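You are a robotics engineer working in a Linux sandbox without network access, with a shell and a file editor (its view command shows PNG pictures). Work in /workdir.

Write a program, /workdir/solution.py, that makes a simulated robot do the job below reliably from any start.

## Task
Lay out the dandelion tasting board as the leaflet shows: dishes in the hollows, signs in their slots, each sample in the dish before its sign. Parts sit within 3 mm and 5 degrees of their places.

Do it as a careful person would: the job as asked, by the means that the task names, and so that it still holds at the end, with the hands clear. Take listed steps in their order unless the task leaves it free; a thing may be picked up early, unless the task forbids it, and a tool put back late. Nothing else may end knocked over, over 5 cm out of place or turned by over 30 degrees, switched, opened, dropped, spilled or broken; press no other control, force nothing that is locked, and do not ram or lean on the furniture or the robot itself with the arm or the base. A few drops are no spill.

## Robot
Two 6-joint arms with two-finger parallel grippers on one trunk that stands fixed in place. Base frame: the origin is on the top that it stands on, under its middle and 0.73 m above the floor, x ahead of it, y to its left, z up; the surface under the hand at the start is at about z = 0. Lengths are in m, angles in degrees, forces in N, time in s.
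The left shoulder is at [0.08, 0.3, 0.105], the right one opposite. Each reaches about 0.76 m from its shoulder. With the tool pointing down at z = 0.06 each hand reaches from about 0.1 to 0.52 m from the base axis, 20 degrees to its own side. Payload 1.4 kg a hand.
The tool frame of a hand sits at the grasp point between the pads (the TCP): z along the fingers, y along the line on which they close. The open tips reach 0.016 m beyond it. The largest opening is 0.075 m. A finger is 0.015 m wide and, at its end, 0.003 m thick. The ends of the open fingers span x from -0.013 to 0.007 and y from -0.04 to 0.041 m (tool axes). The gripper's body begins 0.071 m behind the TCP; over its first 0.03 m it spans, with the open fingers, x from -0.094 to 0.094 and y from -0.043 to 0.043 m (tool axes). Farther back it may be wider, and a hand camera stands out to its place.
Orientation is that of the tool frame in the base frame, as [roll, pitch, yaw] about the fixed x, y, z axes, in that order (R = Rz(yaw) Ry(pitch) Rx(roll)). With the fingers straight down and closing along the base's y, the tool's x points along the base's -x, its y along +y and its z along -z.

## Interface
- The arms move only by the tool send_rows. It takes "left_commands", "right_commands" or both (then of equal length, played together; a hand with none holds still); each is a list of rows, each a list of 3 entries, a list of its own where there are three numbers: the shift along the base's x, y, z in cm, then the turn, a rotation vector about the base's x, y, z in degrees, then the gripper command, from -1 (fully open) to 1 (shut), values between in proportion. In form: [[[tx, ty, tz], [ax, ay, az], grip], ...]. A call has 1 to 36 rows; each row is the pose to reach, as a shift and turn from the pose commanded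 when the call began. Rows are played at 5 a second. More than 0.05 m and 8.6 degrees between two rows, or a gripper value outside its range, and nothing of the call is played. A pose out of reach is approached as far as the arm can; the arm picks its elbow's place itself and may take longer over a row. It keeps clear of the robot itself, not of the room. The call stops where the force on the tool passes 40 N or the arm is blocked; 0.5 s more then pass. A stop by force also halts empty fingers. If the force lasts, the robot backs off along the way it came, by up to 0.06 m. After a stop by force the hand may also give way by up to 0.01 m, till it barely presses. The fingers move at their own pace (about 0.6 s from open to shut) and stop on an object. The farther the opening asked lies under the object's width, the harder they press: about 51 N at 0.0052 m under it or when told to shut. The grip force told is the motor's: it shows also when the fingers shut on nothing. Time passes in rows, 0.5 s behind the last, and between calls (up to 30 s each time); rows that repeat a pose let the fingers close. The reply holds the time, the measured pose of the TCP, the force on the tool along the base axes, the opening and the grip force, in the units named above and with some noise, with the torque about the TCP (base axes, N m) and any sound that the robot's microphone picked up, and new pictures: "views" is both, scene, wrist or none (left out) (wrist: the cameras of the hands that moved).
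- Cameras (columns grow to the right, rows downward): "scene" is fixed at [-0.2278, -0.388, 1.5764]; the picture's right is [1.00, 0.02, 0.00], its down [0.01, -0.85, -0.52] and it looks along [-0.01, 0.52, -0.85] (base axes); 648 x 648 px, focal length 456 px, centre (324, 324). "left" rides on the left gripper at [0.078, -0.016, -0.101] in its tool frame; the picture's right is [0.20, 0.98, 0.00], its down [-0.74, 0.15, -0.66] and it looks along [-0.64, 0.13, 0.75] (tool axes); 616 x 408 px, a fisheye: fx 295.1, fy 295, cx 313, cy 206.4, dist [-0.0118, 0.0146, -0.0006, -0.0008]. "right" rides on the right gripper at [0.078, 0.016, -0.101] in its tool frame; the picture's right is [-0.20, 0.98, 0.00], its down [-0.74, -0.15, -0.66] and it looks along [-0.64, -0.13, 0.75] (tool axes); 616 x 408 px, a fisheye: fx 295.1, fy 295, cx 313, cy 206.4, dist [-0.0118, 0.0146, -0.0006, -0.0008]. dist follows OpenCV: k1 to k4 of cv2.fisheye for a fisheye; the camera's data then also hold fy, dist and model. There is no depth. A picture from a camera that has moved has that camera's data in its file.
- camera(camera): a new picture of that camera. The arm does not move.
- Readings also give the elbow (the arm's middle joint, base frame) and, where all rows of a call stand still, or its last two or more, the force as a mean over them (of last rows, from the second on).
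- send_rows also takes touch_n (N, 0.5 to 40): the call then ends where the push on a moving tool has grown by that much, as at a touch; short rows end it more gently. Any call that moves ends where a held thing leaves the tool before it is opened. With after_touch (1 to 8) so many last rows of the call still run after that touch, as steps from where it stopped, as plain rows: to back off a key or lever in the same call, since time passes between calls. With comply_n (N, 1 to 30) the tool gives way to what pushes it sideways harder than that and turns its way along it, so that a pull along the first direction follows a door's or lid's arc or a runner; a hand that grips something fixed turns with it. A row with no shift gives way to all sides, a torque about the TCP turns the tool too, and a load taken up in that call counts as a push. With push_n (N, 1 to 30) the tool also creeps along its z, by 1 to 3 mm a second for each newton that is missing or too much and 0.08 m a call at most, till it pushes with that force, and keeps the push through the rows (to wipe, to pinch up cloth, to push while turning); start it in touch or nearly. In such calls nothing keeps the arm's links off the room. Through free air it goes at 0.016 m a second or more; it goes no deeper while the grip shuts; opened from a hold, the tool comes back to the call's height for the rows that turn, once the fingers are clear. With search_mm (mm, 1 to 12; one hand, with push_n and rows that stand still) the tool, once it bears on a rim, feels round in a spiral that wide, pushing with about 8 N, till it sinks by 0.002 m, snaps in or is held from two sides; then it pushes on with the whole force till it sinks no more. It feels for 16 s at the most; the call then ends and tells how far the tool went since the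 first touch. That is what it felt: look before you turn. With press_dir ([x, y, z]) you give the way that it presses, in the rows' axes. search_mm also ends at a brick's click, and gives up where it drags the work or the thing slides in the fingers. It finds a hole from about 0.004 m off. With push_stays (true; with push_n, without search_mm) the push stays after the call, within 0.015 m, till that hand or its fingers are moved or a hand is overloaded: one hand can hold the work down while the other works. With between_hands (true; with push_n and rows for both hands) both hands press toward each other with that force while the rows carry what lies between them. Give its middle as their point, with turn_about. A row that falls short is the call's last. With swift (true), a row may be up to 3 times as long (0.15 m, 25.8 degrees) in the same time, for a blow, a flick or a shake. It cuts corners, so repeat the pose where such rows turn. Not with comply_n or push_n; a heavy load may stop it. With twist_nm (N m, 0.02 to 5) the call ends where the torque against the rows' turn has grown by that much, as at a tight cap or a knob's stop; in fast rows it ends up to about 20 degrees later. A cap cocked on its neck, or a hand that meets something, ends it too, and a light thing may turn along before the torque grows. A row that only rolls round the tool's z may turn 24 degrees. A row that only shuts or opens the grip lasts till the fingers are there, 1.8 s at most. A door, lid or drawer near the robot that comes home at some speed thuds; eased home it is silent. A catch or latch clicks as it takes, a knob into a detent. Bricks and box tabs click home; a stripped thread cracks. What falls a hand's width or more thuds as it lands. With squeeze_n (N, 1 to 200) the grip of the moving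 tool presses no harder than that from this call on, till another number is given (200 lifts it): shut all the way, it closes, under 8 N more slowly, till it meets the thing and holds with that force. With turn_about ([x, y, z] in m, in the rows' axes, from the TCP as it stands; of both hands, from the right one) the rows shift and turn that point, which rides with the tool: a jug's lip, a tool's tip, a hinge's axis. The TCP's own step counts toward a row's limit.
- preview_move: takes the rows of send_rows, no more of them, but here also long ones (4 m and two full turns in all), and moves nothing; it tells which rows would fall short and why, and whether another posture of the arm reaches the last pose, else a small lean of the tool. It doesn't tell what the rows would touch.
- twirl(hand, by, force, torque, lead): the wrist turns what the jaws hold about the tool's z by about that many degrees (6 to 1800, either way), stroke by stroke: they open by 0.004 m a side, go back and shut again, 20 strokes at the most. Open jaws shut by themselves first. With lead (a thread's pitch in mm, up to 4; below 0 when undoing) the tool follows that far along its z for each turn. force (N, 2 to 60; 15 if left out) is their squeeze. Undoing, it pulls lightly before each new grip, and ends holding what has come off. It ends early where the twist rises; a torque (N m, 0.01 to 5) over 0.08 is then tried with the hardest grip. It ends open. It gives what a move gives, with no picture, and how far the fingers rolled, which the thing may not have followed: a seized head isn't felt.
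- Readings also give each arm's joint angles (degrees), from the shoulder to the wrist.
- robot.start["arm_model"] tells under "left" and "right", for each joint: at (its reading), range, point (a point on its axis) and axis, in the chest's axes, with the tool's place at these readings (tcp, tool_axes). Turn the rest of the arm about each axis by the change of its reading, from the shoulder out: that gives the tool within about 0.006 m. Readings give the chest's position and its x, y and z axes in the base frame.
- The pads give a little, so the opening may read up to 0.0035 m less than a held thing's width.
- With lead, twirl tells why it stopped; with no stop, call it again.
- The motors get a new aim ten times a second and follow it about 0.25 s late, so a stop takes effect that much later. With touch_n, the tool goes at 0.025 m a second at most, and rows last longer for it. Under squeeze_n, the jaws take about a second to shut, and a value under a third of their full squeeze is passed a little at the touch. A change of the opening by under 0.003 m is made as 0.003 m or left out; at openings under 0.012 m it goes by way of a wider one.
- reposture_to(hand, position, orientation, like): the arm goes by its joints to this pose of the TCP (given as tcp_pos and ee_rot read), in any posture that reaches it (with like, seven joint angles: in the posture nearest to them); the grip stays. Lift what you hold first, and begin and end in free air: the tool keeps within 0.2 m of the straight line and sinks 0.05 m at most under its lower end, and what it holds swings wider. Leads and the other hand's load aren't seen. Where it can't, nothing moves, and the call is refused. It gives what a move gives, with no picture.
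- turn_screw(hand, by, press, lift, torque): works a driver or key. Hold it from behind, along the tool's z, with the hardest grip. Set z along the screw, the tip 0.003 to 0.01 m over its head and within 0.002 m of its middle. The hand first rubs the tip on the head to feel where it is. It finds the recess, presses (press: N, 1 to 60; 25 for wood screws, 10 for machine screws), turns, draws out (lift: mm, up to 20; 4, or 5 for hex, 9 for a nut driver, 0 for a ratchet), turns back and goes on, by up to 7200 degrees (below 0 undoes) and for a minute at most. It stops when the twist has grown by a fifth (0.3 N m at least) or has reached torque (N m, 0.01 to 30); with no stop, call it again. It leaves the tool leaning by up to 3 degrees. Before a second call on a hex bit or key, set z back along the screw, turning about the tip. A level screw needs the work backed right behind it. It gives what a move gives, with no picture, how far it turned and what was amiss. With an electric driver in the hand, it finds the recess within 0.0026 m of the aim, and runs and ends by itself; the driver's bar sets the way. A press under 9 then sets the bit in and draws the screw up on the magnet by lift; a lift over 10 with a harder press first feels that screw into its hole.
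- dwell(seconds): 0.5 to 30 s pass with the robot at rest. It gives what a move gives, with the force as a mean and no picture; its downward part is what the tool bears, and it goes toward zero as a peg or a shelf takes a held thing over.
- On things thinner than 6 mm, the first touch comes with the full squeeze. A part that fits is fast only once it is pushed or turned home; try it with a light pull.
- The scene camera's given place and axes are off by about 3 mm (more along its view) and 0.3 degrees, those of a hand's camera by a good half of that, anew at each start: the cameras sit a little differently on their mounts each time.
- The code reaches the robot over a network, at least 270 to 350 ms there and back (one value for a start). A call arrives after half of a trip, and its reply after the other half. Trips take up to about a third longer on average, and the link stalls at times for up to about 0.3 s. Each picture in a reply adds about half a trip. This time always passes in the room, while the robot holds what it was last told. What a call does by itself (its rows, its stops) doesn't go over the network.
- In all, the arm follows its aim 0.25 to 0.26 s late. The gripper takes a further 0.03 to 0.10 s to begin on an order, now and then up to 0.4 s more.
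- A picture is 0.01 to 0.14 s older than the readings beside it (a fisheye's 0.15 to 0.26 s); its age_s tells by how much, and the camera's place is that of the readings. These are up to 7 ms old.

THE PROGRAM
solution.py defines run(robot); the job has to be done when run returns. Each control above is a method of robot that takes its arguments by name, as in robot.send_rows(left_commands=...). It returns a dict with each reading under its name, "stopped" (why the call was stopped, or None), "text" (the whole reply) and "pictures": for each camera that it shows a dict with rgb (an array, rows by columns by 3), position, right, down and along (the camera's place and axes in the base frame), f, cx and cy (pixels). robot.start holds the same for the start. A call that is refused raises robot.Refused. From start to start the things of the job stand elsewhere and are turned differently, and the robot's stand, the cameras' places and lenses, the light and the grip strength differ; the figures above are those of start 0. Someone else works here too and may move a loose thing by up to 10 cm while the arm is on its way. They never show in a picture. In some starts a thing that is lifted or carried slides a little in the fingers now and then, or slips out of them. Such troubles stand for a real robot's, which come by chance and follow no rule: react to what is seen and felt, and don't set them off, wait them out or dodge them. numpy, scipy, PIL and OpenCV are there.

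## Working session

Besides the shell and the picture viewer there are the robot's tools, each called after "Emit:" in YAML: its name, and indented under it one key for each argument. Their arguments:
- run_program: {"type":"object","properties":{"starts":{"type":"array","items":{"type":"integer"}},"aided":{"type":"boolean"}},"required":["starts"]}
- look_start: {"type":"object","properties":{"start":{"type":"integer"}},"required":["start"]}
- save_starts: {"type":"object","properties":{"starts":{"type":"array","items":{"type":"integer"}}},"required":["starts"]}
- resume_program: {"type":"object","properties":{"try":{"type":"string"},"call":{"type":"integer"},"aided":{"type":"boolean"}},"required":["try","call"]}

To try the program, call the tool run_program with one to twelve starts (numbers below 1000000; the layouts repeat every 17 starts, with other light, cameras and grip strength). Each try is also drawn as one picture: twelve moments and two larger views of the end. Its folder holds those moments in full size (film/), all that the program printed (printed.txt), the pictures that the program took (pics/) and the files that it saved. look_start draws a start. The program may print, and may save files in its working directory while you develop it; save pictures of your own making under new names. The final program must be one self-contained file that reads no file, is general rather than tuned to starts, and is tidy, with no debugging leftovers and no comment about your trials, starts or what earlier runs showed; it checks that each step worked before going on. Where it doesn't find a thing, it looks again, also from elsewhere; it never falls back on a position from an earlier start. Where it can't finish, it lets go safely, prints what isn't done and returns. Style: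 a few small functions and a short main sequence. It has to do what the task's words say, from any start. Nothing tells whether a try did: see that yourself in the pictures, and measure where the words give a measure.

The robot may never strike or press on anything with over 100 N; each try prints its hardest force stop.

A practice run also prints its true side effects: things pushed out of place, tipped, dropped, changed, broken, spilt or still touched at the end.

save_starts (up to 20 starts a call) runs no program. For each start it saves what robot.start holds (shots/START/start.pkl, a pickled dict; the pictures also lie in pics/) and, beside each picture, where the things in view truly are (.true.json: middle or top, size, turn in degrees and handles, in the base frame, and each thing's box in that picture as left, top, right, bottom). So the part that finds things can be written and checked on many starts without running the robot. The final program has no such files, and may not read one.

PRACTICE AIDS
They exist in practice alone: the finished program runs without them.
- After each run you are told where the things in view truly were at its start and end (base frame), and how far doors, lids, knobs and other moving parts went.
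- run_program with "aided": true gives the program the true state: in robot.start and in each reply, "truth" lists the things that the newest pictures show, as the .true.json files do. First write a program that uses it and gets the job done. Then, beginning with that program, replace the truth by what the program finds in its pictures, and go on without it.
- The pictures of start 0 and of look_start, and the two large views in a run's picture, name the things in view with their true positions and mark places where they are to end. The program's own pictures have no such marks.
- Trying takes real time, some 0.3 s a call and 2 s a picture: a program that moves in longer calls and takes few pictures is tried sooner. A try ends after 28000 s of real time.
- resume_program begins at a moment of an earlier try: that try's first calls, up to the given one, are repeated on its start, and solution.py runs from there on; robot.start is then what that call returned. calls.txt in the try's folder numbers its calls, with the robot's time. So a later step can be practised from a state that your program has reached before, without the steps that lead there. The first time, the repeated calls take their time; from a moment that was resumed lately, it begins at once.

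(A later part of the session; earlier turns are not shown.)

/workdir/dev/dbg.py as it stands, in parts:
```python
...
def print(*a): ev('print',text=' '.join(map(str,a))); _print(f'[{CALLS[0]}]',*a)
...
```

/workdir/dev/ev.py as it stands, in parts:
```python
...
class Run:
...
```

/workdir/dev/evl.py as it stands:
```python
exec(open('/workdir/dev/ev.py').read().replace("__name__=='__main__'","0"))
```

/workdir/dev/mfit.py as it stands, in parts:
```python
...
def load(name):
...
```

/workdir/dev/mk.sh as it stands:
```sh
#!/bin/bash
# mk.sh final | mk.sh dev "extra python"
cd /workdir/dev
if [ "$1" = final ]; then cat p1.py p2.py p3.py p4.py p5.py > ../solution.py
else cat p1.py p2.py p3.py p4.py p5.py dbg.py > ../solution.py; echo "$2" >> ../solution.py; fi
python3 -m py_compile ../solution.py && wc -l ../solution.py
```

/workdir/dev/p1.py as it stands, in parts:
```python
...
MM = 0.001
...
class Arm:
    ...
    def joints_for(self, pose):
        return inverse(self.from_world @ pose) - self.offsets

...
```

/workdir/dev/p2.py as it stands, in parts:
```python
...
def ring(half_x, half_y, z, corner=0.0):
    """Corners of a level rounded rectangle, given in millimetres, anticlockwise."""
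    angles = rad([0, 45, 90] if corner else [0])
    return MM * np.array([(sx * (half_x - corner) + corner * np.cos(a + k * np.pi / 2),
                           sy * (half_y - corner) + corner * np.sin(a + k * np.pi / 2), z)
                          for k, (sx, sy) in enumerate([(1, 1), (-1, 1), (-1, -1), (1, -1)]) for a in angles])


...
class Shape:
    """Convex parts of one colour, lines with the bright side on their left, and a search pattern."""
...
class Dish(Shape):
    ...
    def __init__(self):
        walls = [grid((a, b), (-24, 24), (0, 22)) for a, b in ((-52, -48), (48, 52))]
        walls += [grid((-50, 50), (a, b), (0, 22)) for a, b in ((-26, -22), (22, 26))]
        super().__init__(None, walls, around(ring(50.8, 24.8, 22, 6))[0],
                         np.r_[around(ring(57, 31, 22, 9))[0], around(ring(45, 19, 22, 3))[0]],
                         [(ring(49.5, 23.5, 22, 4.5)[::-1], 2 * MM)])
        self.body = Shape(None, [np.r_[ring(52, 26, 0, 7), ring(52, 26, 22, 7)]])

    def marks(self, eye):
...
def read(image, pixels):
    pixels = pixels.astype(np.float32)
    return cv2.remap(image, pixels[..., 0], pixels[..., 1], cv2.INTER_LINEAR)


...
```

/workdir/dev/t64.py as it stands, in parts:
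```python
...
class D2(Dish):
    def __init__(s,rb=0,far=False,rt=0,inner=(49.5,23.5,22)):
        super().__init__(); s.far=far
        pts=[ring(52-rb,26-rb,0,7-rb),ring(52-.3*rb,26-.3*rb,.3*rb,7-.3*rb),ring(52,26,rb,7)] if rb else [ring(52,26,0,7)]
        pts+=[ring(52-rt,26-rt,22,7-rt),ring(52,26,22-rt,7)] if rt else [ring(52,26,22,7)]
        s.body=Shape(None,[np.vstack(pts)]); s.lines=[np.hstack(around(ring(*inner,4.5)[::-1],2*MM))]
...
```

```bash
cd /workdir/dev; python3 - <<'E'
s=open('t64.py').read()
s=s.replace("def __init__(s,rb=0,far=False,rt=0,inner=(49.5,23.5,22)):","def __init__(s,rb=0,far=False,rt=0,inner=(49.5,23.5,22),g=0,c=7,ch=0,h=22):")
s=s.replace("pts=[ring(52-rb,26-rb,0,7-rb),ring(52-.3*rb,26-.3*rb,.3*rb,7-.3*rb),ring(52,26,rb,7)] if rb else [ring(52,26,0,7)]","Rg=lambda i,z:ring(52+g-i,26+g-i,z,c-i); pts=[Rg(rb,0),Rg(.3*rb,.3*rb),Rg(0,rb)] if rb else [Rg(ch,0),Rg(0,ch+.001)]")
s=s.replace("pts+=[ring(52-rt,26-rt,22,7-rt),ring(52,26,22-rt,7)] if rt else [ring(52,26,22,7)]","pts+=[Rg(rt,h),Rg(0,h-rt)] if rt else [Rg(0,h)]")
open('t64.py','w').write(s)
E
time OMP_NUM_THREADS=1 python3 t64.py "dict(rb35=dict(rb=3.5),rb45=dict(rb=4.5),ch15=dict(ch=1.5),ch2=dict(ch=2),ch2g=dict(ch=2,g=.25),ch2gi=dict(ch=2,g=.25,inner=(49.2,23.2,22)),ch2c6=dict(ch=2,c=6),ch2rt=dict(ch=2,g=.25,rt=.6),ch2gfar=dict(ch=2,g=.25,far=True))"
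```

```text
== rb35
tilt 0-5 n=84 table z,roll,pitch,sup [ 1.95 -0.49  0.96  0.96] sd [0.5  0.26 0.2 ] | held [-0.66  0.11  1.58 -0.19  0.07 -0.04  0.99] sd [0.42 0.32 0.6  0.19 0.26 0.18] jump>1.5: 1
tilt 5-15 n=10 table z,roll,pitch,sup [ 1.62 -0.45  0.24  0.94] sd [0.56 0.18 0.11] | held [ 0.34  0.14  1.18 -0.1  -0.06 -0.15  0.99] sd [2.18 0.45 0.86 0.18 0.29 0.21] jump>1.5: 0
tilt 15-60 n=14 table z,roll,pitch,sup [ 2.28 -0.28 -0.08  0.86] sd [0.39 0.09 0.17] | held [-0.1  -0.13  1.61 -0.07  0.71 -0.02  0.92] sd [1.12 0.71 0.92 0.28 1.26 0.44] jump>1.5: 1
seated [ 0.1   0.3   0.12 -0.42  0.68 -0.17  1.    0.95] sd [0.56 0.37 0.61 0.45 0.34 0.23 0.   0.87] max [2.51 2.61 2.62 2.95]
== rb45
tilt 0-5 n=84 table z,roll,pitch,sup [ 2.03 -0.59  1.04  0.96] sd [0.5  0.28 0.2 ] | held [-0.8   0.09  1.65 -0.2   0.14 -0.04  0.99] sd [0.42 0.32 0.56 0.19 0.17 0.12] jump>1.5: 0
tilt 5-15 n=10 table z,roll,pitch,sup [ 1.64 -0.58  0.44  0.93] sd [0.51 0.18 0.1 ] | held [ 0.1   0.1   1.29 -0.12 -0.   -0.16  0.99] sd [2.1  0.45 0.89 0.19 0.27 0.21] jump>1.5: 0
tilt 15-60 n=14 table z,roll,pitch,sup [ 2.18 -0.29  0.37  0.83] sd [0.54 0.18 0.33] | held [-0.65 -0.16  1.67 -0.04  0.95  0.04  0.91] sd [1.07 0.74 0.97 0.29 1.25 0.46] jump>1.5: 2
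seated [-0.11  0.17  0.43 -0.62  0.85 -0.12  1.    1.52] sd [0.49 0.33 0.54 0.69 0.28 0.23 0.   0.75] max [2.88 2.9  3.09 3.2 ]
== ch15
tilt 0-5 n=84 table z,roll,pitch,sup [ 1.77 -0.28  0.74  0.96] sd [0.51 0.22 0.21] | held [-0.35  0.17  1.35 -0.1  -0.14 -0.03  0.99] sd [0.43 0.34 0.65 0.2  0.31 0.19] jump>1.5: 2
tilt 5-15 n=10 table z,roll,pitch,sup [ 1.49 -0.33 -0.13  0.94] sd [0.63 0.22 0.23] | held [ 0.89  0.23  0.9  -0.02 -0.28 -0.12  0.99] sd [2.22 0.46 0.88 0.18 0.36 0.24] jump>1.5: 1
tilt 15-60 n=14 table z,roll,pitch,sup [ 2.19 -0.16 -0.5   0.81] sd [0.39 0.1  0.13] | held [ 0.76 -0.1   1.43 -0.04  0.35 -0.06  0.92] sd [1.26 0.7  0.91 0.29 1.33 0.43] jump>1.5: 1
seated [ 0.08  0.35  0.09 -0.35  0.66 -0.2   1.    0.88] sd [0.64 0.38 0.66 0.37 0.37 0.25 0.   0.91] max [2.67 2.86 2.91 3.01]
== ch2
tilt 0-5 n=84 table z,roll,pitch,sup [ 1.8  -0.33  0.79  0.96] sd [0.51 0.23 0.21] | held [-0.42  0.16  1.39 -0.11 -0.09 -0.02  0.99] sd [0.43 0.33 0.61 0.19 0.25 0.18] jump>1.5: 1
tilt 5-15 n=10 table z,roll,pitch,sup [ 1.5  -0.33 -0.06  0.94] sd [0.6  0.2  0.16] | held [ 0.78  0.22  0.95 -0.04 -0.23 -0.12  0.99] sd [2.18 0.46 0.88 0.19 0.32 0.23] jump>1.5: 0
tilt 15-60 n=14 table z,roll,pitch,sup [ 2.25 -0.18 -0.32  0.85] sd [0.4  0.09 0.12] | held [ 0.3  -0.11  1.54 -0.07  0.52 -0.06  0.92] sd [1.12 0.7  0.91 0.3  1.29 0.45] jump>1.5: 1
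seated [ 0.1   0.35  0.08 -0.36  0.65 -0.2   1.    0.86] sd [0.63 0.38 0.63 0.37 0.36 0.25 0.   0.87] max [2.5  2.51 2.7  2.78]
== ch2g
tilt 0-5 n=84 table z,roll,pitch,sup [ 0.91 -0.35  0.4   0.96] sd [0.5  0.23 0.2 ] | held [ 0.11  0.27  0.5  -0.09 -0.51 -0.11  0.99] sd [0.45 0.34 0.62 0.19 0.26 0.16] jump>1.5: 1
tilt 5-15 n=10 table z,roll,pitch,sup [ 0.73 -0.32 -0.33  0.94] sd [0.65 0.19 0.13] | held [ 0.79  0.37 -0.07 -0.03 -0.5  -0.12  0.99] sd [0.53 0.47 0.49 0.2  0.3  0.16] jump>1.5: 0
tilt 15-60 n=14 table z,roll,pitch,sup [ 1.65 -0.19 -0.48  0.85] sd [0.38 0.09 0.14] | held [ 1.16  0.01  0.92 -0.08  0.33 -0.11  0.92] sd [1.17 0.7  0.92 0.3  1.3  0.43] jump>1.5: 1
seated [ 0.47  0.38 -0.85 -0.4   0.43 -0.18  1.   -0.24] sd [0.53 0.39 0.48 0.4  0.26 0.25 0.   0.63] max [1.05 1.29 1.29 1.47]
== ch2gi
tilt 0-5 n=84 table z,roll,pitch,sup [ 0.81 -0.18  0.07  0.96] sd [0.51 0.23 0.18] | held [ 0.11  0.3   0.37  0.01 -0.87 -0.13  0.99] sd [0.46 0.34 0.65 0.2  0.32 0.17] jump>1.5: 2
tilt 5-15 n=10 table z,roll,pitch,sup [ 0.67 -0.22 -0.57  0.94] sd [0.66 0.23 0.16] | held [ 0.8   0.4  -0.2   0.05 -0.74 -0.12  0.99] sd [0.53 0.48 0.49 0.22 0.32 0.18] jump>1.5: 1
tilt 15-60 n=14 table z,roll,pitch,sup [ 1.65 -0.18 -0.69  0.85] sd [0.39 0.1  0.15] | held [ 1.27  0.02  0.86 -0.05  0.09 -0.15  0.92] sd [1.23 0.7  0.94 0.34 1.33 0.44] jump>1.5: 1
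seated [ 0.21  0.3  -0.61 -0.22  0.3  -0.15  1.   -0.22] sd [0.49 0.35 0.39 0.23 0.2  0.25 0.   0.52] max [0.84 0.94 1.   1.11]
== ch2c6
tilt 0-5 n=84 table z,roll,pitch,sup [1.5  0.08 0.64 0.96] sd [0.51 0.21 0.21] | held [-0.17  0.28  0.98  0.12 -0.26 -0.06  0.99] sd [0.44 0.34 0.61 0.2  0.28 0.15] jump>1.5: 1
tilt 5-15 n=10 table z,roll,pitch,sup [ 1.23  0.02 -0.18  0.94] sd [0.64 0.16 0.15] | held [ 1.16  0.32  0.56  0.14 -0.4  -0.1   0.99] sd [2.21 0.46 0.88 0.19 0.32 0.23] jump>1.5: 0
tilt 15-60 n=14 table z,roll,pitch,sup [ 2.15 -0.05 -0.41  0.85] sd [0.39 0.12 0.13] | held [ 0.71 -0.03  1.28  0.07  0.4  -0.01  0.92] sd [1.14 0.71 0.91 0.31 1.3  0.43] jump>1.5: 1
seated [ 0.26  0.39 -0.25 -0.3   0.58 -0.18  1.    0.44] sd [0.59 0.39 0.59 0.34 0.32 0.24 0.   0.81] max [2.05 2.24 2.27 2.43]
== ch2rt
tilt 0-5 n=84 table z,roll,pitch,sup [ 1.44 -0.28  0.33  0.96] sd [0.51 0.23 0.2 ] | held [ 0.02  0.29  1.02 -0.05 -0.58 -0.11  0.99] sd [0.45 0.33 0.61 0.19 0.26 0.18] jump>1.5: 1
tilt 5-15 n=10 table z,roll,pitch,sup [ 1.21 -0.21 -0.38  0.94] sd [0.65 0.17 0.15] | held [ 0.64  0.39  0.36  0.02 -0.56 -0.12  0.99] sd [0.52 0.46 0.48 0.2  0.3  0.16] jump>1.5: 0
tilt 15-60 n=14 table z,roll,pitch,sup [ 2.15 -0.09 -0.55  0.85] sd [0.38 0.09 0.13] | held [ 0.94  0.06  1.31  0.    0.24 -0.07  0.92] sd [1.16 0.7  0.9  0.28 1.29 0.41] jump>1.5: 1
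seated [ 0.45  0.39 -0.3  -0.31  0.29 -0.19  1.    0.15] sd [0.53 0.39 0.48 0.32 0.26 0.25 0.   0.62] max [1.44 1.57 1.61 1.89]
== ch2gfar
tilt 0-5 n=84 table z,roll,pitch,sup [ 0.93 -0.35  0.37  0.92] sd [0.5  0.24 0.21] | held [ 0.12  0.27  0.52 -0.09 -0.53 -0.1   0.95] sd [0.45 0.35 0.63 0.19 0.32 0.16] jump>1.5: 2
tilt 5-15 n=10 table z,roll,pitch,sup [ 0.67 -0.22 -0.28  0.93] sd [0.63 0.25 0.14] | held [ 0.77  0.4  -0.15  0.01 -0.43 -0.1   0.98] sd [0.53 0.44 0.41 0.18 0.25 0.13] jump>1.5: 0
tilt 15-60 n=14 table z,roll,pitch,sup [ 1.57 -0.11 -0.37  0.85] sd [0.37 0.08 0.12] | held [ 1.16  0.02  0.91 -0.06  0.35 -0.1   0.87] sd [1.18 0.78 0.82 0.34 1.44 0.51] jump>1.5: 3
seated [ 0.44  0.4  -0.92 -0.37  0.51 -0.18  0.97 -0.25] sd [0.54 0.4  0.48 0.4  0.28 0.25 0.02 0.65] max [1.08 1.32 1.36 1.73]
real	1m7.217s
user	2m8.688s
sys	0m0.427s
```

```bash
cd /workdir/dev; time OMP_NUM_THREADS=1 python3 t64.py "dict(a=dict(ch=2,c=6,g=.1),b=dict(ch=2.5,c=6,g=.1),c=dict(ch=2.5,c=6,g=.15,inner=(49.4,23.4,22)),d=dict(ch=2.5,c=5.5,g=.1),e=dict(ch=3,c=6,g=.15,inner=(49.3,23.3,22)),f=dict(ch=2.5,c=6,g=.1,h=22.5,inner=(49.5,23.5,22.5)))"; python3 - <<'E'
import pickle,numpy as np
np.set_printoptions(suppress=True,precision=1,linewidth=200)
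for o in pickle.load(open('/workdir/dev/t64.pkl','rb')):
    if o['tilt']>15: print(o['run'],o['call'],'%.0f'%o['tilt'],o['n'],o['b'][1][:,[0,2,4]].tolist().__len__(),*o['b'][1][:,[0,2,4]])
E
```

```text
== a
tilt 0-5 n=84 table z,roll,pitch,sup [1.12 0.09 0.48 0.96] sd [0.51 0.21 0.2 ] | held [ 0.06  0.34  0.58  0.14 -0.44 -0.07  0.99] sd [0.45 0.33 0.57 0.19 0.18 0.13] jump>1.5: 0
tilt 5-15 n=10 table z,roll,pitch,sup [ 0.93  0.02 -0.29  0.94] sd [0.66 0.17 0.14] | held [ 0.75  0.41  0.    0.14 -0.49 -0.06  0.99] sd [0.53 0.47 0.49 0.2  0.31 0.16] jump>1.5: 0
tilt 15-60 n=14 table z,roll,pitch,sup [ 1.89 -0.04 -0.47  0.85] sd [0.39 0.11 0.13] | held [ 1.06  0.02  1.02  0.07  0.33 -0.03  0.92] sd [1.16 0.71 0.9  0.31 1.3  0.43] jump>1.5: 1
seated [ 0.43  0.41 -0.65 -0.32  0.48 -0.17  1.   -0.04] sd [0.55 0.4  0.53 0.34 0.28 0.24 0.   0.72] max [1.41 1.57 1.6  1.76]
== b
tilt 0-5 n=84 table z,roll,pitch,sup [1.16 0.03 0.53 0.96] sd [0.51 0.22 0.2 ] | held [-0.01  0.31  0.66  0.1  -0.4  -0.09  0.99] sd [0.45 0.32 0.6  0.2  0.28 0.17] jump>1.5: 1
tilt 5-15 n=10 table z,roll,pitch,sup [ 0.93 -0.02 -0.21  0.94] sd [0.65 0.14 0.12] | held [ 1.29  0.34  0.31  0.11 -0.46 -0.13  0.99] sd [2.21 0.46 0.88 0.19 0.3  0.22] jump>1.5: 0
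tilt 15-60 n=14 table z,roll,pitch,sup [ 1.88 -0.01 -0.31  0.85] sd [0.39 0.11 0.13] | held [ 0.74  0.01  1.05  0.11  0.45 -0.    0.92] sd [1.11 0.71 0.91 0.31 1.29 0.42] jump>1.5: 1
seated [ 0.42  0.4  -0.65 -0.34  0.48 -0.17  1.   -0.03] sd [0.56 0.4  0.54 0.34 0.3  0.24 0.   0.73] max [1.41 1.57 1.64 1.76]
== c
tilt 0-5 n=84 table z,roll,pitch,sup [0.94 0.1  0.32 0.96] sd [0.51 0.22 0.2 ] | held [ 0.11  0.35  0.4   0.15 -0.6  -0.11  0.99] sd [0.45 0.33 0.57 0.19 0.18 0.13] jump>1.5: 0
tilt 5-15 n=10 table z,roll,pitch,sup [ 0.75  0.02 -0.37  0.94] sd [0.65 0.14 0.12] | held [ 0.76  0.41 -0.13  0.14 -0.58 -0.1   0.99] sd [0.54 0.47 0.47 0.2  0.29 0.15] jump>1.5: 0
tilt 15-60 n=14 table z,roll,pitch,sup [ 1.75 -0.02 -0.43  0.86] sd [0.39 0.11 0.12] | held [ 0.97  0.04  0.88  0.09  0.34 -0.01  0.92] sd [1.13 0.71 0.91 0.3  1.29 0.42] jump>1.5: 1
seated [ 0.42  0.38 -0.76 -0.29  0.39 -0.16  1.   -0.26] sd [0.52 0.39 0.46 0.29 0.24 0.24 0.   0.62] max [1.   1.1  1.24 1.3 ]
== d
tilt 0-5 n=84 table z,roll,pitch,sup [1.   0.17 0.45 0.96] sd [0.51 0.22 0.2 ] | held [ 0.12  0.36  0.45  0.17 -0.5  -0.11  0.99] sd [0.45 0.32 0.59 0.21 0.28 0.17] jump>1.5: 1
tilt 5-15 n=10 table z,roll,pitch,sup [ 0.81  0.11 -0.28  0.94] sd [0.64 0.14 0.13] | held [ 0.74  0.41 -0.08  0.16 -0.48 -0.07  0.99] sd [0.53 0.46 0.46 0.2  0.29 0.14] jump>1.5: 0
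tilt 15-60 n=14 table z,roll,pitch,sup [ 1.77  0.12 -0.37  0.85] sd [0.38 0.14 0.13] | held [0.94 0.05 0.93 0.17 0.39 0.03 0.92] sd [1.13 0.72 0.91 0.32 1.29 0.42] jump>1.5: 1
seated [ 0.53  0.44 -0.84 -0.29  0.43 -0.16  1.   -0.3 ] sd [0.55 0.42 0.51 0.31 0.28 0.24 0.   0.7 ] max [1.24 1.31 1.34 1.45]
== e
tilt 0-5 n=84 table z,roll,pitch,sup [0.94 0.11 0.26 0.96] sd [0.5  0.21 0.18] | held [ 0.04  0.34  0.42  0.16 -0.69 -0.14  0.99] sd [0.45 0.32 0.6  0.2  0.27 0.18] jump>1.5: 1
tilt 5-15 n=10 table z,roll,pitch,sup [ 0.75  0.03 -0.37  0.94] sd [0.62 0.17 0.1 ] | held [ 1.31  0.37  0.14  0.14 -0.64 -0.15  0.99] sd [2.19 0.46 0.89 0.19 0.29 0.22] jump>1.5: 0
tilt 15-60 n=14 table z,roll,pitch,sup [ 1.71 -0.   -0.33  0.85] sd [0.4  0.12 0.14] | held [0.66 0.04 0.91 0.12 0.41 0.01 0.92] sd [1.09 0.71 0.91 0.31 1.29 0.42] jump>1.5: 1
seated [ 0.34  0.36 -0.68 -0.21  0.34 -0.15  1.   -0.26] sd [0.5  0.37 0.41 0.24 0.21 0.24 0.   0.57] max [0.85 1.05 1.14 1.29]
== f
tilt 0-5 n=84 table z,roll,pitch,sup [0.64 0.08 0.48 0.96] sd [0.51 0.21 0.2 ] | held [ 0.06  0.34  0.08  0.14 -0.44 -0.07  0.99] sd [0.45 0.33 0.57 0.19 0.18 0.13] jump>1.5: 0
tilt 5-15 n=10 table z,roll,pitch,sup [ 0.45  0.   -0.29  0.94] sd [0.66 0.18 0.15] | held [ 0.75  0.41 -0.49  0.14 -0.49 -0.06  0.99] sd [0.53 0.47 0.49 0.2  0.31 0.16] jump>1.5: 0
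tilt 15-60 n=14 table z,roll,pitch,sup [ 1.42 -0.06 -0.49  0.85] sd [0.39 0.11 0.14] | held [ 1.06  0.02  0.53  0.06  0.32 -0.03  0.92] sd [1.16 0.71 0.9  0.31 1.3  0.43] jump>1.5: 1
seated [ 0.38  0.38 -1.06 -0.35  0.52 -0.16  1.   -0.41] sd [0.54 0.38 0.52 0.36 0.28 0.24 0.   0.7 ] max [0.99 1.19 1.21 1.35]
020_start122 84 20 5 4 [ 0.5  0.3 -0.1] [ 0.5  0.4 -0.2] [ 0.5  0.2 -0.1] [ 0.5  0.3 -0.1]
020_start125 66 22 5 4 [1.4 0.  1.4] [1.5 0.2 1.2] [1.4 0.  1.5] [1.5 0.2 1.3]
020_start126 84 20 10 4 [-1.4  1.1 -0.3] [-1.2  2.1 -1.2] [-1.4  1.1 -0.3] [-1.4  1.3 -0.4]
020_start134 65 21 6 4 [ 2.7 -0.5 -0.5] [ 2.8  1.2 -2.2] [ 2.7 -0.3 -0.7] [ 2.8  1.3 -2.3]
021_start136 153 21 8 4 [1.2 1.6 0.5] [1.4 2.  0.1] [1.3 1.8 0.3] [1.2 1.6 0.6]
021_start139 112 20 4 3 [ 0.7  0.6 -0.4] [ 0.6  0.7 -0.5] [ 0.6  0.5 -0.3]
021_start143 101 20 19 4 [ 0.3  0.5 -0.1] [ 0.3  0.7 -0.2] [0.2 0.4 0.1] [ 0.2  0.5 -0.1]
021_start152 90 21 4 3 [ 1.9  1.2 -0.6] [ 1.8  1.2 -0.6] [1.3 0.6 0.8]
021_start152 111 21 4 3 [1.6 1.2 1.1] [1.9 1.3 0.9] [2.  1.4 0.7]
023_start153 84 22 4 3 [0.5 2.1 1.9] [0.7 2.4 1.5] [0.5 3.7 0.4]
023_start156 84 22 11 4 [0.5 2.5 0.7] [0.5 2.7 0.5] [0.5 2.7 0.6] [0.7 2.6 0. ]
023_start159 84 20 21 4 [-1.2  1.1  3.8] [-1.2  1.1  3.8] [-1.2  1.1  3.7] [-1.2  1.1  3.7]
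023_start160 66 20 3 2 [ 1.1 -0.4 -0.6] [ 1.1 -0.7 -0.3]
023_start167 86 21 4 3 [1.1 1.  0.9] [1.1 0.9 1. ] [1.2 0.9 0.9]
real	0m45.866s
user	1m29.061s
sys	0m0.397s
```

```bash
cd /workdir/dev; python3 - <<'E'
exec(open('/workdir/dev/evl.py').read())
for name,lo,hi in (('021_start143',101,135),('023_start159',84,118)):
    R=Run(name); pg=None; print(name)
    for e in R.ev:
        if lo<=e['call']<=hi and e['kind']=='reach':
            q=R.a.joints_for(e['goal']); p=R.pics[e['call']]['q']; F=[x for x in R.ev if x['kind']=='call' and x['call']==e['call']][0]['reply']['left_wrist_force']
            print(e['call'],e['who'],'miss',e['miss']*1000,'goal',(e['goal'][:3,3]*1000).round(1),'tilt %.1f'%np.degrees(np.arccos(-e['goal'][2,2])),'qerr',np.degrees(p-q).round(1),'sag',np.degrees(e['sag']).round(1),F)
E
```

```text
021_start143
101 take_hold miss [0.38 1.04 1.74] goal [393.5 672.1  28.4] tilt 20.2 qerr [-0.1  0.  -0.4  0.2 -0.   0. ] sag [-0.   0.3 -0.6  0.3  0.  -0.2] [-1.1, 0.3, 0.1]
107 carry_to miss [-0.91  0.19 -1.36] goal [364.6 453.3  61.4] tilt 17.5 qerr [-0.   0.6 -0.4  0.6  0.1 -0.1] sag [-0.  -0.3 -0.1 -0.3 -0.1 -0.1] [0.5, -0.1, -0.9]
108 hover miss [-0.89 -0.47 -0.28] goal [367.7 452.8  54.8] tilt 20.0 qerr [ 0.  -0.3  0.4 -0.2 -0.  -0. ] sag [-0.  -0.1 -0.4 -0.1 -0.1 -0. ] [0.0, -0.2, -0.4]
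109 hover miss [0.35 0.54 0.65] goal [369.3 452.9  54.6] tilt 19.7 qerr [-0.1 -0.1 -0.  -0.1 -0.  -0.1] sag [ 0.  -0.1 -0.4 -0.1 -0.1  0. ] [-1.0, -0.3, -0.6]
110 hover miss [0.32 0.1  0.46] goal [365.5 453.6  54.1] tilt 17.7 qerr [-0.  -0.1 -0.  -0.  -0.1 -0. ] sag [ 0.  -0.1 -0.4 -0.1 -0.   0. ] [-0.3, 0.4, -0.7]
111 hover miss [ 0.59 -0.3   0.47] goal [370.6 452.6  55.2] tilt 20.2 qerr [ 0.1  0.1 -0.2  0.2  0.1  0.2] sag [-0.  -0.1 -0.3 -0.2 -0.1 -0. ] [0.2, -0.4, -0.8]
112 sinks miss [ 3.76 -0.09  9.57] goal [365.7 453.2  42.3] tilt 18.3 qerr [-0.1 -1.1 -0.8  0.5 -0.8  0. ] sag [-0.  -0.1 -0.3 -0.2 -0.1 -0. ] [-0.2, 0.0, 3.2]
113 hover miss [-1.    0.12 -0.67] goal [369.2 452.8  54.8] tilt 20.0 qerr [-0.1  0.2 -0.1  0.3 -0.  -0.1] sag [ 0.  -0.2 -0.2 -0.3 -0.1  0. ] [0.6, -0.8, -1.0]
114 sinks miss [2.99 0.09 7.67] goal [367.8 453.2  43.3] tilt 19.3 qerr [ 0.  -0.9 -0.5  0.2 -0.4  0.1] sag [ 0.  -0.2 -0.2 -0.3 -0.1  0. ] [-0.4, 0.4, 1.2]
115 hover miss [ 0.61  0.03 -0.59] goal [366.2 452.8  54.8] tilt 20.0 qerr [ 0.1 -0.   0.2 -0.4  0.2  0.1] sag [-0.  -0.2 -0.3 -0.1 -0.2 -0.1] [-1.2, -0.3, -0.4]
116 hover miss [0.87 0.34 1.28] goal [364.6 453.6  53.3] tilt 16.7 qerr [-0.1 -0.1 -0.1 -0.1 -0.2 -0.1] sag [-0.  -0.1 -0.3 -0.1 -0.1 -0. ] [0.5, 0.4, -0.7]
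117 hover miss [-0.31 -0.17  0.16] goal [368.2 453.2  55. ] tilt 19.2 qerr [-0.1  0.1 -0.2  0.3 -0.1 -0.1] sag [ 0.  -0.1 -0.2 -0.2 -0.1  0. ] [1.1, -0.5, -0.3]
118 hover miss [-0.84 -0.71 -0.23] goal [370.  452.8  55. ] tilt 19.1 qerr [ 0.1 -0.1  0.1  0.1  0.1  0.1] sag [-0.  -0.1 -0.3 -0.2 -0.1 -0. ] [0.4, -0.5, -0.4]
119 sinks miss [2.02 0.26 7.89] goal [371.9 452.6  42.8] tilt 19.6 qerr [-0.1 -1.  -0.6  0.5 -0.5  0.3] sag [-0.  -0.1 -0.3 -0.2 -0.1 -0. ] [-1.1, -0.6, 2.9]
120 hover miss [0.49 0.62 0.52] goal [367.7 454.3  54.8] tilt 20.0 qerr [-0.1  0.  -0.2  0.   0.   0. ] sag [ 0.  -0.1 -0.2 -0.2 -0.1 -0. ] [0.7, 0.6, -0.8]
121 hover miss [-2.06  0.18  1.67] goal [371.8 455.5  53.6] tilt 16.8 qerr [-0.1 -0.2 -0.2  0.7  0.2 -0.1] sag [ 0.1 -0.  -0.1 -0.5 -0.2  0. ] [0.1, 0.3, -1.1]
122 hover miss [-0.39 -0.66 -1.32] goal [369.5 454.7  54.5] tilt 19.0 qerr [ 0.   0.   0.3 -0.2 -0.1 -0.2] sag [ 0.  -0.1 -0.2 -0.4 -0.2  0.1] [0.2, -0.7, -0.3]
123 hover miss [ 0.22 -0.05 -0.77] goal [370.7 454.7  55. ] tilt 19.4 qerr [-0.   0.1  0.1 -0.2 -0.1 -0. ] sag [ 0.  -0.1 -0.2 -0.4 -0.1  0.1] [0.7, 0.3, -1.6]
124 sinks miss [4.79 1.37 8.51] goal [366.3 453.9  43.6] tilt 19.3 qerr [ 0.2 -0.9 -0.7 -0.   0.   0.2] sag [ 0.  -0.1 -0.2 -0.4 -0.1  0.1] [0.6, -0.3, 3.2]
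125 hover miss [ 0.3  -0.27 -0.77] goal [367.7 451.3  54.8] tilt 20.0 qerr [ 0.1  0.1  0.1 -0.2  0.1  0.2] sag [-0.  -0.1 -0.3 -0.2 -0.2  0. ] [0.0, 0.2, -0.8]
126 hover miss [ 0.54 -0.56 -0.17] goal [366.3 451.5  55. ] tilt 20.2 qerr [ 0.2  0.1 -0.  -0.   0.1  0. ] sag [-0.1 -0.2 -0.3 -0.2 -0.2  0. ] [0.2, 0.1, -1.0]
127 hover miss [-0.71 -0.28 -0.05] goal [369.4 451.2  54.4] tilt 20.2 qerr [-0.1 -0.2  0.2 -0.1 -0.1  0.1] sag [-0.1 -0.1 -0.3 -0.2 -0.2 -0. ] [-0.3, -0.2, -0.8]
128 hover miss [ 0.69 -0.34 -0.59] goal [365.6 451.9  53.6] tilt 17.8 qerr [-0.   0.1 -0.  -0.1 -0.3 -0.2] sag [-0.1 -0.1 -0.3 -0.2 -0.1  0.1] [-0.4, 0.6, -0.3]
129 sinks miss [-2.11  0.31  3.43] goal [370.5 451.   43.1] tilt 20.4 qerr [-0.1 -0.5 -0.3  0.9  0.3  0.1] sag [-0.1 -0.1 -0.3 -0.2 -0.1  0.1] [-1.2, 0.2, 1.9]
023_start159
84 take_hold miss [-0.47  1.16  0.13] goal [417.7 648.4  27.9] tilt 20.1 qerr [-0.1  0.  -0.  -0.1  0.1  0. ] sag [ 0.2 -0.   0.5 -0.4  0.1  0. ] [0.1, 0.6, -0.4]
90 carry_to miss [-2.09 -1.22 -4.19] goal [388.6 449.2  63.4] tilt 16.7 qerr [ 0.1  0.1  0.8 -0.4  0.1  0.2] sag [ 0.1 -0.1 -0.3  0.  -0.  -0.1] [0.8, -0.1, -0.7]
91 hover miss [-0.24 -0.83 -0.41] goal [390.6 450.6  55.7] tilt 16.4 qerr [ 0.1 -0.   0.1  0.  -0.1 -0.3] sag [ 0.1 -0.1 -0.3 -0.   0.   0.1] [-0.6, -0.3, -1.0]
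92 hover miss [-0.85 -0.81 -0.01] goal [390.7 451.2  56.2] tilt 16.9 qerr [ 0.   0.  -0.1  0.3 -0.1 -0.1] sag [ 0.  -0.1 -0.3 -0.2  0.1  0.1] [-1.5, -1.2, -0.5]
93 hover miss [-0.16 -1.84  0.49] goal [390.8 451.6  55.4] tilt 16.2 qerr [ 0.1  0.1 -0.2  0.5 -0.3 -0. ] sag [ 0.  -0.2 -0.2 -0.4  0.2  0.1] [0.3, -0.7, -1.1]
94 hover miss [-0.04 -1.13 -0.81] goal [390.4 451.3  56.2] tilt 16.9 qerr [ 0.   0.   0.2 -0.1 -0.3  0. ] sag [-0.  -0.2 -0.3 -0.3  0.3  0.1] [0.4, 0.0, -0.3]
95 sinks miss [-0.84 -1.6   8.57] goal [391.9 451.6  43.6] tilt 16.3 qerr [-0.2 -1.1 -0.6  1.3 -0.7 -0.2] sag [-0.  -0.2 -0.3 -0.3  0.3  0.1] [-1.4, -0.9, 3.3]
96 hover miss [-1.34 -0.74 -0.68] goal [392.1 450.6  55.7] tilt 16.4 qerr [-0.  -0.1  0.2  0.1 -0.1  0. ] sag [ 0.  -0.1 -0.4 -0.4  0.4  0.1] [0.3, -0.5, -1.2]
97 hover miss [-0.95 -1.27 -0.34] goal [392.3 451.6  56.2] tilt 16.9 qerr [ 0.1  0.1 -0.1  0.4 -0.1  0. ] sag [-0.  -0.2 -0.4 -0.6  0.5  0. ] [-0.6, -1.0, -1.1]
98 hover miss [-1.19 -1.47  0.63] goal [392.9 451.6  55.6] tilt 16.0 qerr [ 0.   0.1 -0.3  0.7 -0.2 -0. ] sag [-0.  -0.2 -0.3 -0.8  0.6  0.1] [0.1, -1.7, -1.0]
99 hover miss [-1.51 -1.03 -0.29] goal [393.  451.5  56.4] tilt 16.7 qerr [ 0.  -0.1  0.1  0.3 -0.1 -0. ] sag [-0.  -0.2 -0.3 -0.9  0.6  0.1] [-0.6, -2.1, 0.0]
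100 sinks miss [-1.66 -2.36  8.9 ] goal [392.9 451.8  43.5] tilt 15.9 qerr [-0.  -1.3 -0.4  1.4 -0.6 -0.2] sag [-0.  -0.2 -0.3 -0.9  0.6  0.1] [-2.4, -1.0, 3.2]
101 hover miss [ 0.59 -0.35 -0.77] goal [389.1 450.6  55.7] tilt 16.4 qerr [ 0.1 -0.1  0.3 -0.5 -0.1  0. ] sag [-0.1 -0.1 -0.5 -0.7  0.6  0.1] [-0.2, -0.7, -0.8]
102 hover miss [ 0.48 -0.99  0.74] goal [389.5 452.   56.3] tilt 16.2 qerr [ 0.1  0.  -0.2  0.2 -0.2 -0. ] sag [-0.1 -0.1 -0.4 -0.8  0.8  0.1] [0.7, -0.3, -0.5]
103 hover miss [ 0.83 -1.39  1.2 ] goal [389.6 452.1  55.8] tilt 15.6 qerr [ 0.   0.  -0.3  0.3 -0.5  0.1] sag [-0.1 -0.1 -0.3 -0.9  1.   0. ] [0.3, -1.0, -0.4]
104 hover miss [ 0.13 -0.59 -0.21] goal [389.2 452.3  56.8] tilt 16.9 qerr [-0.   0.1 -0.1  0.2 -0.3  0. ] sag [-0.1 -0.2 -0.3 -1.   1.1  0. ] [0.4, -0.7, -0.7]
105 sinks miss [ 0.38 -1.66  7.24] goal [390.4 452.3  43.8] tilt 15.6 qerr [-0.1 -1.  -0.3  0.7 -0.8 -0.2] sag [-0.1 -0.2 -0.3 -1.   1.1  0. ] [-1.2, -0.9, 3.2]
106 hover miss [-0.02 -1.07 -1.21] goal [390.6 452.1  55.7] tilt 16.4 qerr [ 0.1  0.1  0.2 -0.1 -0.1 -0.1] sag [-0.1 -0.2 -0.4 -0.9  1.1  0.1] [-0.1, -2.1, -1.2]
107 hover miss [1.22 5.51 1.39] goal [390.9 453.6  57.8] tilt 17.6 qerr [-0.1 -0.1 -0.1 -0.7  1.3  0.1] sag [-0.1 -0.2 -0.3 -0.7  0.9  0. ] [0.7, -0.5, -0.6]
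108 hover miss [1.5  5.37 2.13] goal [390.  451.1  56.1] tilt 14.6 qerr [-0.3 -0.1 -0.2 -0.5  0.8 -0.2] sag [ 0.  -0.1 -0.2 -0.5  0.6  0.1] [0.0, 0.6, -1.2]
109 hover miss [ 0.43  2.87 -0.33] goal [389.3 452.2  57.9] tilt 17.7 qerr [-0.1  0.1 -0.1 -0.3  0.6  0. ] sag [ 0.  -0.2 -0.2 -0.4  0.4  0.1] [0.0, 0.1, -0.5]
110 sinks miss [-0.98  2.47 10.92] goal [392.5 451.9  44. ] tilt 15.2 qerr [-0.2 -1.4 -0.6  1.   0.5 -0.2] sag [ 0.  -0.2 -0.2 -0.4  0.4  0.1] [-0.8, -0.1, 4.6]
111 hover miss [-0.44  1.58  0.07] goal [390.6 449.1  55.7] tilt 16.4 qerr [-0.1 -0.1  0.1 -0.2  0.4 -0. ] sag [ 0.1 -0.1 -0.2 -0.2  0.1  0.1] [0.7, 0.2, -0.5]
112 hover miss [0.01 0.42 0.34] goal [392.5 448.8  58.2] tilt 15.7 qerr [-0.  -0.1  0.  -0.1  0.1  0.1] sag [ 0.1 -0.1 -0.3 -0.2  0.1  0. ] [0.2, 0.3, -0.6]
113 hover miss [0.37 0.22 0.06] goal [390.  448.5  56.6] tilt 13.4 qerr [-0.   0.  -0.  -0.1 -0.1  0. ] sag [ 0.1 -0.1 -0.2 -0.2  0.1  0. ] [0.3, 0.6, -0.7]
114 sinks miss [-0.18  0.28  4.28] goal [390.7 448.6  46.1] tilt 15.6 qerr [-0.  -0.5 -0.3  0.5  0.1  0.1] sag [ 0.1 -0.1 -0.2 -0.2  0.1  0. ] [-0.8, -0.8, 1.2]
```

```bash
cd /workdir/dev; cat > /tmp/e.py <<'E'
s=open('p2.py').read()
a="""                         [(ring(49.5, 23.5, 22, 4.5)[::-1], 2 * MM)])
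        self.body = Shape(None, [np.r_[ring(52, 26, 0, 7), ring(52, 26, 22, 7)]])
"""
b="""                         [(ring(49.4, 23.4, 22, 4.5)[::-1], 2 * MM)])
        bevel = ring(49.65, 23.65, 0, 3.5)
        self.body = Shape(None, [np.r_[bevel, ring(52.15, 26.15, 2.5, 6), ring(52.15, 26.15, 22, 6)]])
"""
assert s.count(a)==1; open('p2.py','w').write(s.replace(a,b))
E
python3 /tmp/e.py; ./mk.sh final; time OMP_NUM_THREADS=1 python3 t62.py | cut -c1-130 | awk 'NR<14 || (NR>33 && NR<48)'; sed -i 's/Pool(4)/Pool(2)/' t61.py; time OMP_NUM_THREADS=1 python3 t61.py
```

```text
1429 ../solution.py
table pose [424.5 649.5   0.4   1.2   1.2 -10.3] 0.6910994764397905
tool in part [ -7.2  -2.5  27.3  -0.  -21.3  -0. ]
144 held change [ 0.6 -1.9  1.5 -0.1 -1.5  0.1]
147 held change [ 0.6 -1.7  1.1 -0.  -1.1  0.4] dish in place [-6.  -1.  42.7 -0.7  3.2  0.5] place vs board [ 0.8  0.  -0.2] tool
148 held change [ 0.4 -2.   1.9 -0.2 -1.7  0. ] dish in place [-6.  -2.1 10.4 -0.   3.4 -0.2] place vs board [ 0.3 -0.1  0. ] tool
150 held change [ 0.4 -2.4  2.4 -0.5 -2.2 -0.3] dish in place [-1.5  0.2  8.8 -0.2 -0.4 -0.2] place vs board [ 0.2 -0.  -0. ] tool
151 held change [ 0.4 -2.   1.7 -0.2 -1.6  0. ] dish in place [-3.9  0.5  7.6  0.5  2.   1.4] place vs board [ 0.1  0.  -0. ] tool
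152 held change [ 0.5 -2.4  2.5 -0.4 -2.3 -0.4] dish in place [-2.  -1.   9.1 -0.2 -0.7 -0.3] place vs board [ 0.1 -0.1 -0. ] tool
153 held change [ 0.4 -2.   1.7 -0.2 -1.6  0.1] dish in place [-0.7  2.   8.3  0.5  2.3  0.8] place vs board [ 0.1  0.1 -0. ] tool
154 held change [ 0.9 -2.1  1.8 -0.3 -3.2 -0.1] dish in place [-0.9  1.3  5.2  0.6 -0.4  1.2] place vs board [-0.1  0.   0. ] tool
155 held change [ 0.9 -2.4  2.3 -0.6 -3.7 -0.4] dish in place [ 4.4  0.3  7.5 -0.5 -1.9 -0.6] place vs board [ 0.9 -0.1 -0.2] tool
156 held change [ 0.9 -2.   1.7 -0.3 -3.2 -0.1] dish in place [2.  0.8 7.1 0.2 1.5 0.7] place vs board [ 0.4  0.  -0.1] toolz 53.7
158 held change [ 0.9 -2.4  2.4 -0.6 -3.8 -0.5] dish in place [ 1.7  0.2  9.2 -0.2 -0.6 -0.3] place vs board [ 0.7 -0.  -0.1] tool
141 held change [-0.1 -1.4  0.8 -0.5 -0.7 -0.7]
144 held change [-0.4 -0.8  0.1 -0.   0.1 -0. ] dish in place [-6.8 -1.3 46.  -0.4  2.   0.1] place vs board [ 0.6  0.  -0.1] tool
145 held change [-0.5 -1.1  0.7 -0.2 -0.3 -0.3] dish in place [-7.8 -0.7 13.6 -0.5  0.3  0.1] place vs board [ 0.5  0.1 -0.1] tool
147 held change [-0.5 -0.8  0.  -0.2  0.2  0.2] dish in place [-1.1  1.   8.9  0.8  2.5  1.2] place vs board [ 0.1  0.1 -0. ] tool
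148 held change [-0.5 -0.7 -0.1 -0.1  0.4  0.2] dish in place [-0.9 -2.1  8.3  0.8  0.2 -0.3] place vs board [-1.3 -0.3 -0.1] tool
149 held change [-0.5 -0.8  0.  -0.1  0.2  0.2] dish in place [-4.7  0.3  7.4  0.3  2.2  1.6] place vs board [ 0.2  0.1 -0.1] tool
150 held change [-0.4 -1.5  1.2 -0.6 -0.9 -0.7] dish in place [-1.2 -1.9 11.1 -0.1 -1.2 -0.9] place vs board [-1.4 -0.2 -0.1] tool
151 held change [-0.3 -0.8  0.1 -0.  -0.4  0.1] dish in place [ 3.8 -0.6  6.7  0.8  0.3  1.3] place vs board [-0.2 -0.1 -0.1] tool
152 held change [-0.3 -0.8 -0.1 -0.  -0.4  0.1] dish in place [7.7 0.7 8.2 1.2 1.5 1. ] place vs board [ 0.1 -0.  -0.1] toolz 53.5
153 held change [-0.4 -0.7 -0.1  0.  -0.3  0.2] dish in place [-1.8  0.4  7.3  0.2  0.2  0.2] place vs board [ 0.2 -0.1 -0. ] tool
155 held change [-0.3 -0.8  0.   0.  -0.4  0.1] dish in place [ 0.5 -0.3  7.  -0.2  0.2 -0. ] place vs board [-0.1 -0.1 -0. ] tool
156 held change [-0.3 -0.8 -0.1 -0.  -0.4  0.1] dish in place [ 5.2 -0.5  7.1 -0.1  0.5 -0.3] place vs board [ 0.8 -0.1 -0.3] tool
157 held change [-0.1 -0.9  0.1 -0.2 -1.2 -0. ] dish in place [ 4.8 -0.   6.2  0.7  0.1  0.9] place vs board [-0.1 -0.  -0.2] tool
158 held change [-0.  -0.8 -0.1 -0.  -1.1  0.1] dish in place [4.4 0.  7.  1.1 1.  0.6] place vs board [ 0.5  0.  -0.2] toolz 52.7
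bloom sign 20 mean [ 1.   0.1 -0.8 -1.8  0.   0.8 -0.3 -1.7] sd [0.  0.5 0.4 0.4 0.3 1.  0.6 0.4] max [-1.4 -1.4 -1.4 -1.3 -0.7]
dish for the bloom 40 mean [ 1.   0.5 -0.5 -1.1  0.1  0.5 -0.1 -0.5] sd [0.  1.1 0.5 0.6 0.2 0.3 0.2 0.9] max [0.6 0.6 0.6 0.8 1.2]
dish for the lettuce 40 mean [ 1.   0.1  0.1 -0.2 -0.6  0.3 -0.1  0.3] sd [0.  0.9 0.5 0.5 0.3 0.2 0.4 0.6] max [0.8 1.4 1.5 2.  2.1]
dish for the root 40 mean [ 1.  -0.2  0.4  0.2 -0.1  0.7 -0.2  1. ] sd [0.  0.9 0.5 0.7 0.3 0.3 0.2 0.9] max [2.2 2.2 2.4 2.4 2.6]
dish for the sprig 40 mean [ 1.   0.2  0.9 -0.9 -0.4  0.4 -0.1 -0.3] sd [0.  1.  0.5 0.5 0.3 0.3 0.2 0.7] max [0.8 0.8 0.9 1.2 1.3]
lettuce sign 20 mean [ 0.9  0.3 -0.6 -1.6 -0.7  0.3 -1.4 -1.3] sd [0.  0.8 0.4 0.9 0.5 1.2 0.9 0.9] max [-0.8 -0.7 -0.5 -0.2  1.6]
root sign 20 mean [ 1.  -0.5  0.4 -0.8 -0.1  0.7 -0.  -0.7] sd [0.  0.5 0.3 0.5 0.3 0.9 0.5 0.5] max [-0.4 -0.3 -0.3 -0.   0.1]
sprig sign 20 mean [ 0.9  0.7 -0.2 -2.3 -0.7  0.5 -1.3 -2. ] sd [0.  0.6 0.4 0.8 0.5 1.  0.7 0.7] max [-1.5 -1.4 -1.4 -1.  -0.7]
real	1m2.727s
user	1m3.567s
sys	0m1.163s

real	6m2.190s
user	10m46.898s
sys	0m7.376s
```

```bash
cd /workdir/dev; mkdir -p old25; cp p?.py old25/; cp ../solution.py old25/solution.py; ./mk.sh dev "DROP=('sign','sample')"; free -g | head -2; df -h /workdir | tail -1
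```

```text
1516 ../solution.py
               total        used        free      shared  buff/cache   available
Mem:               3           0           3           0           0           3
/dev/vda        252G   11G   71G  13% /
```

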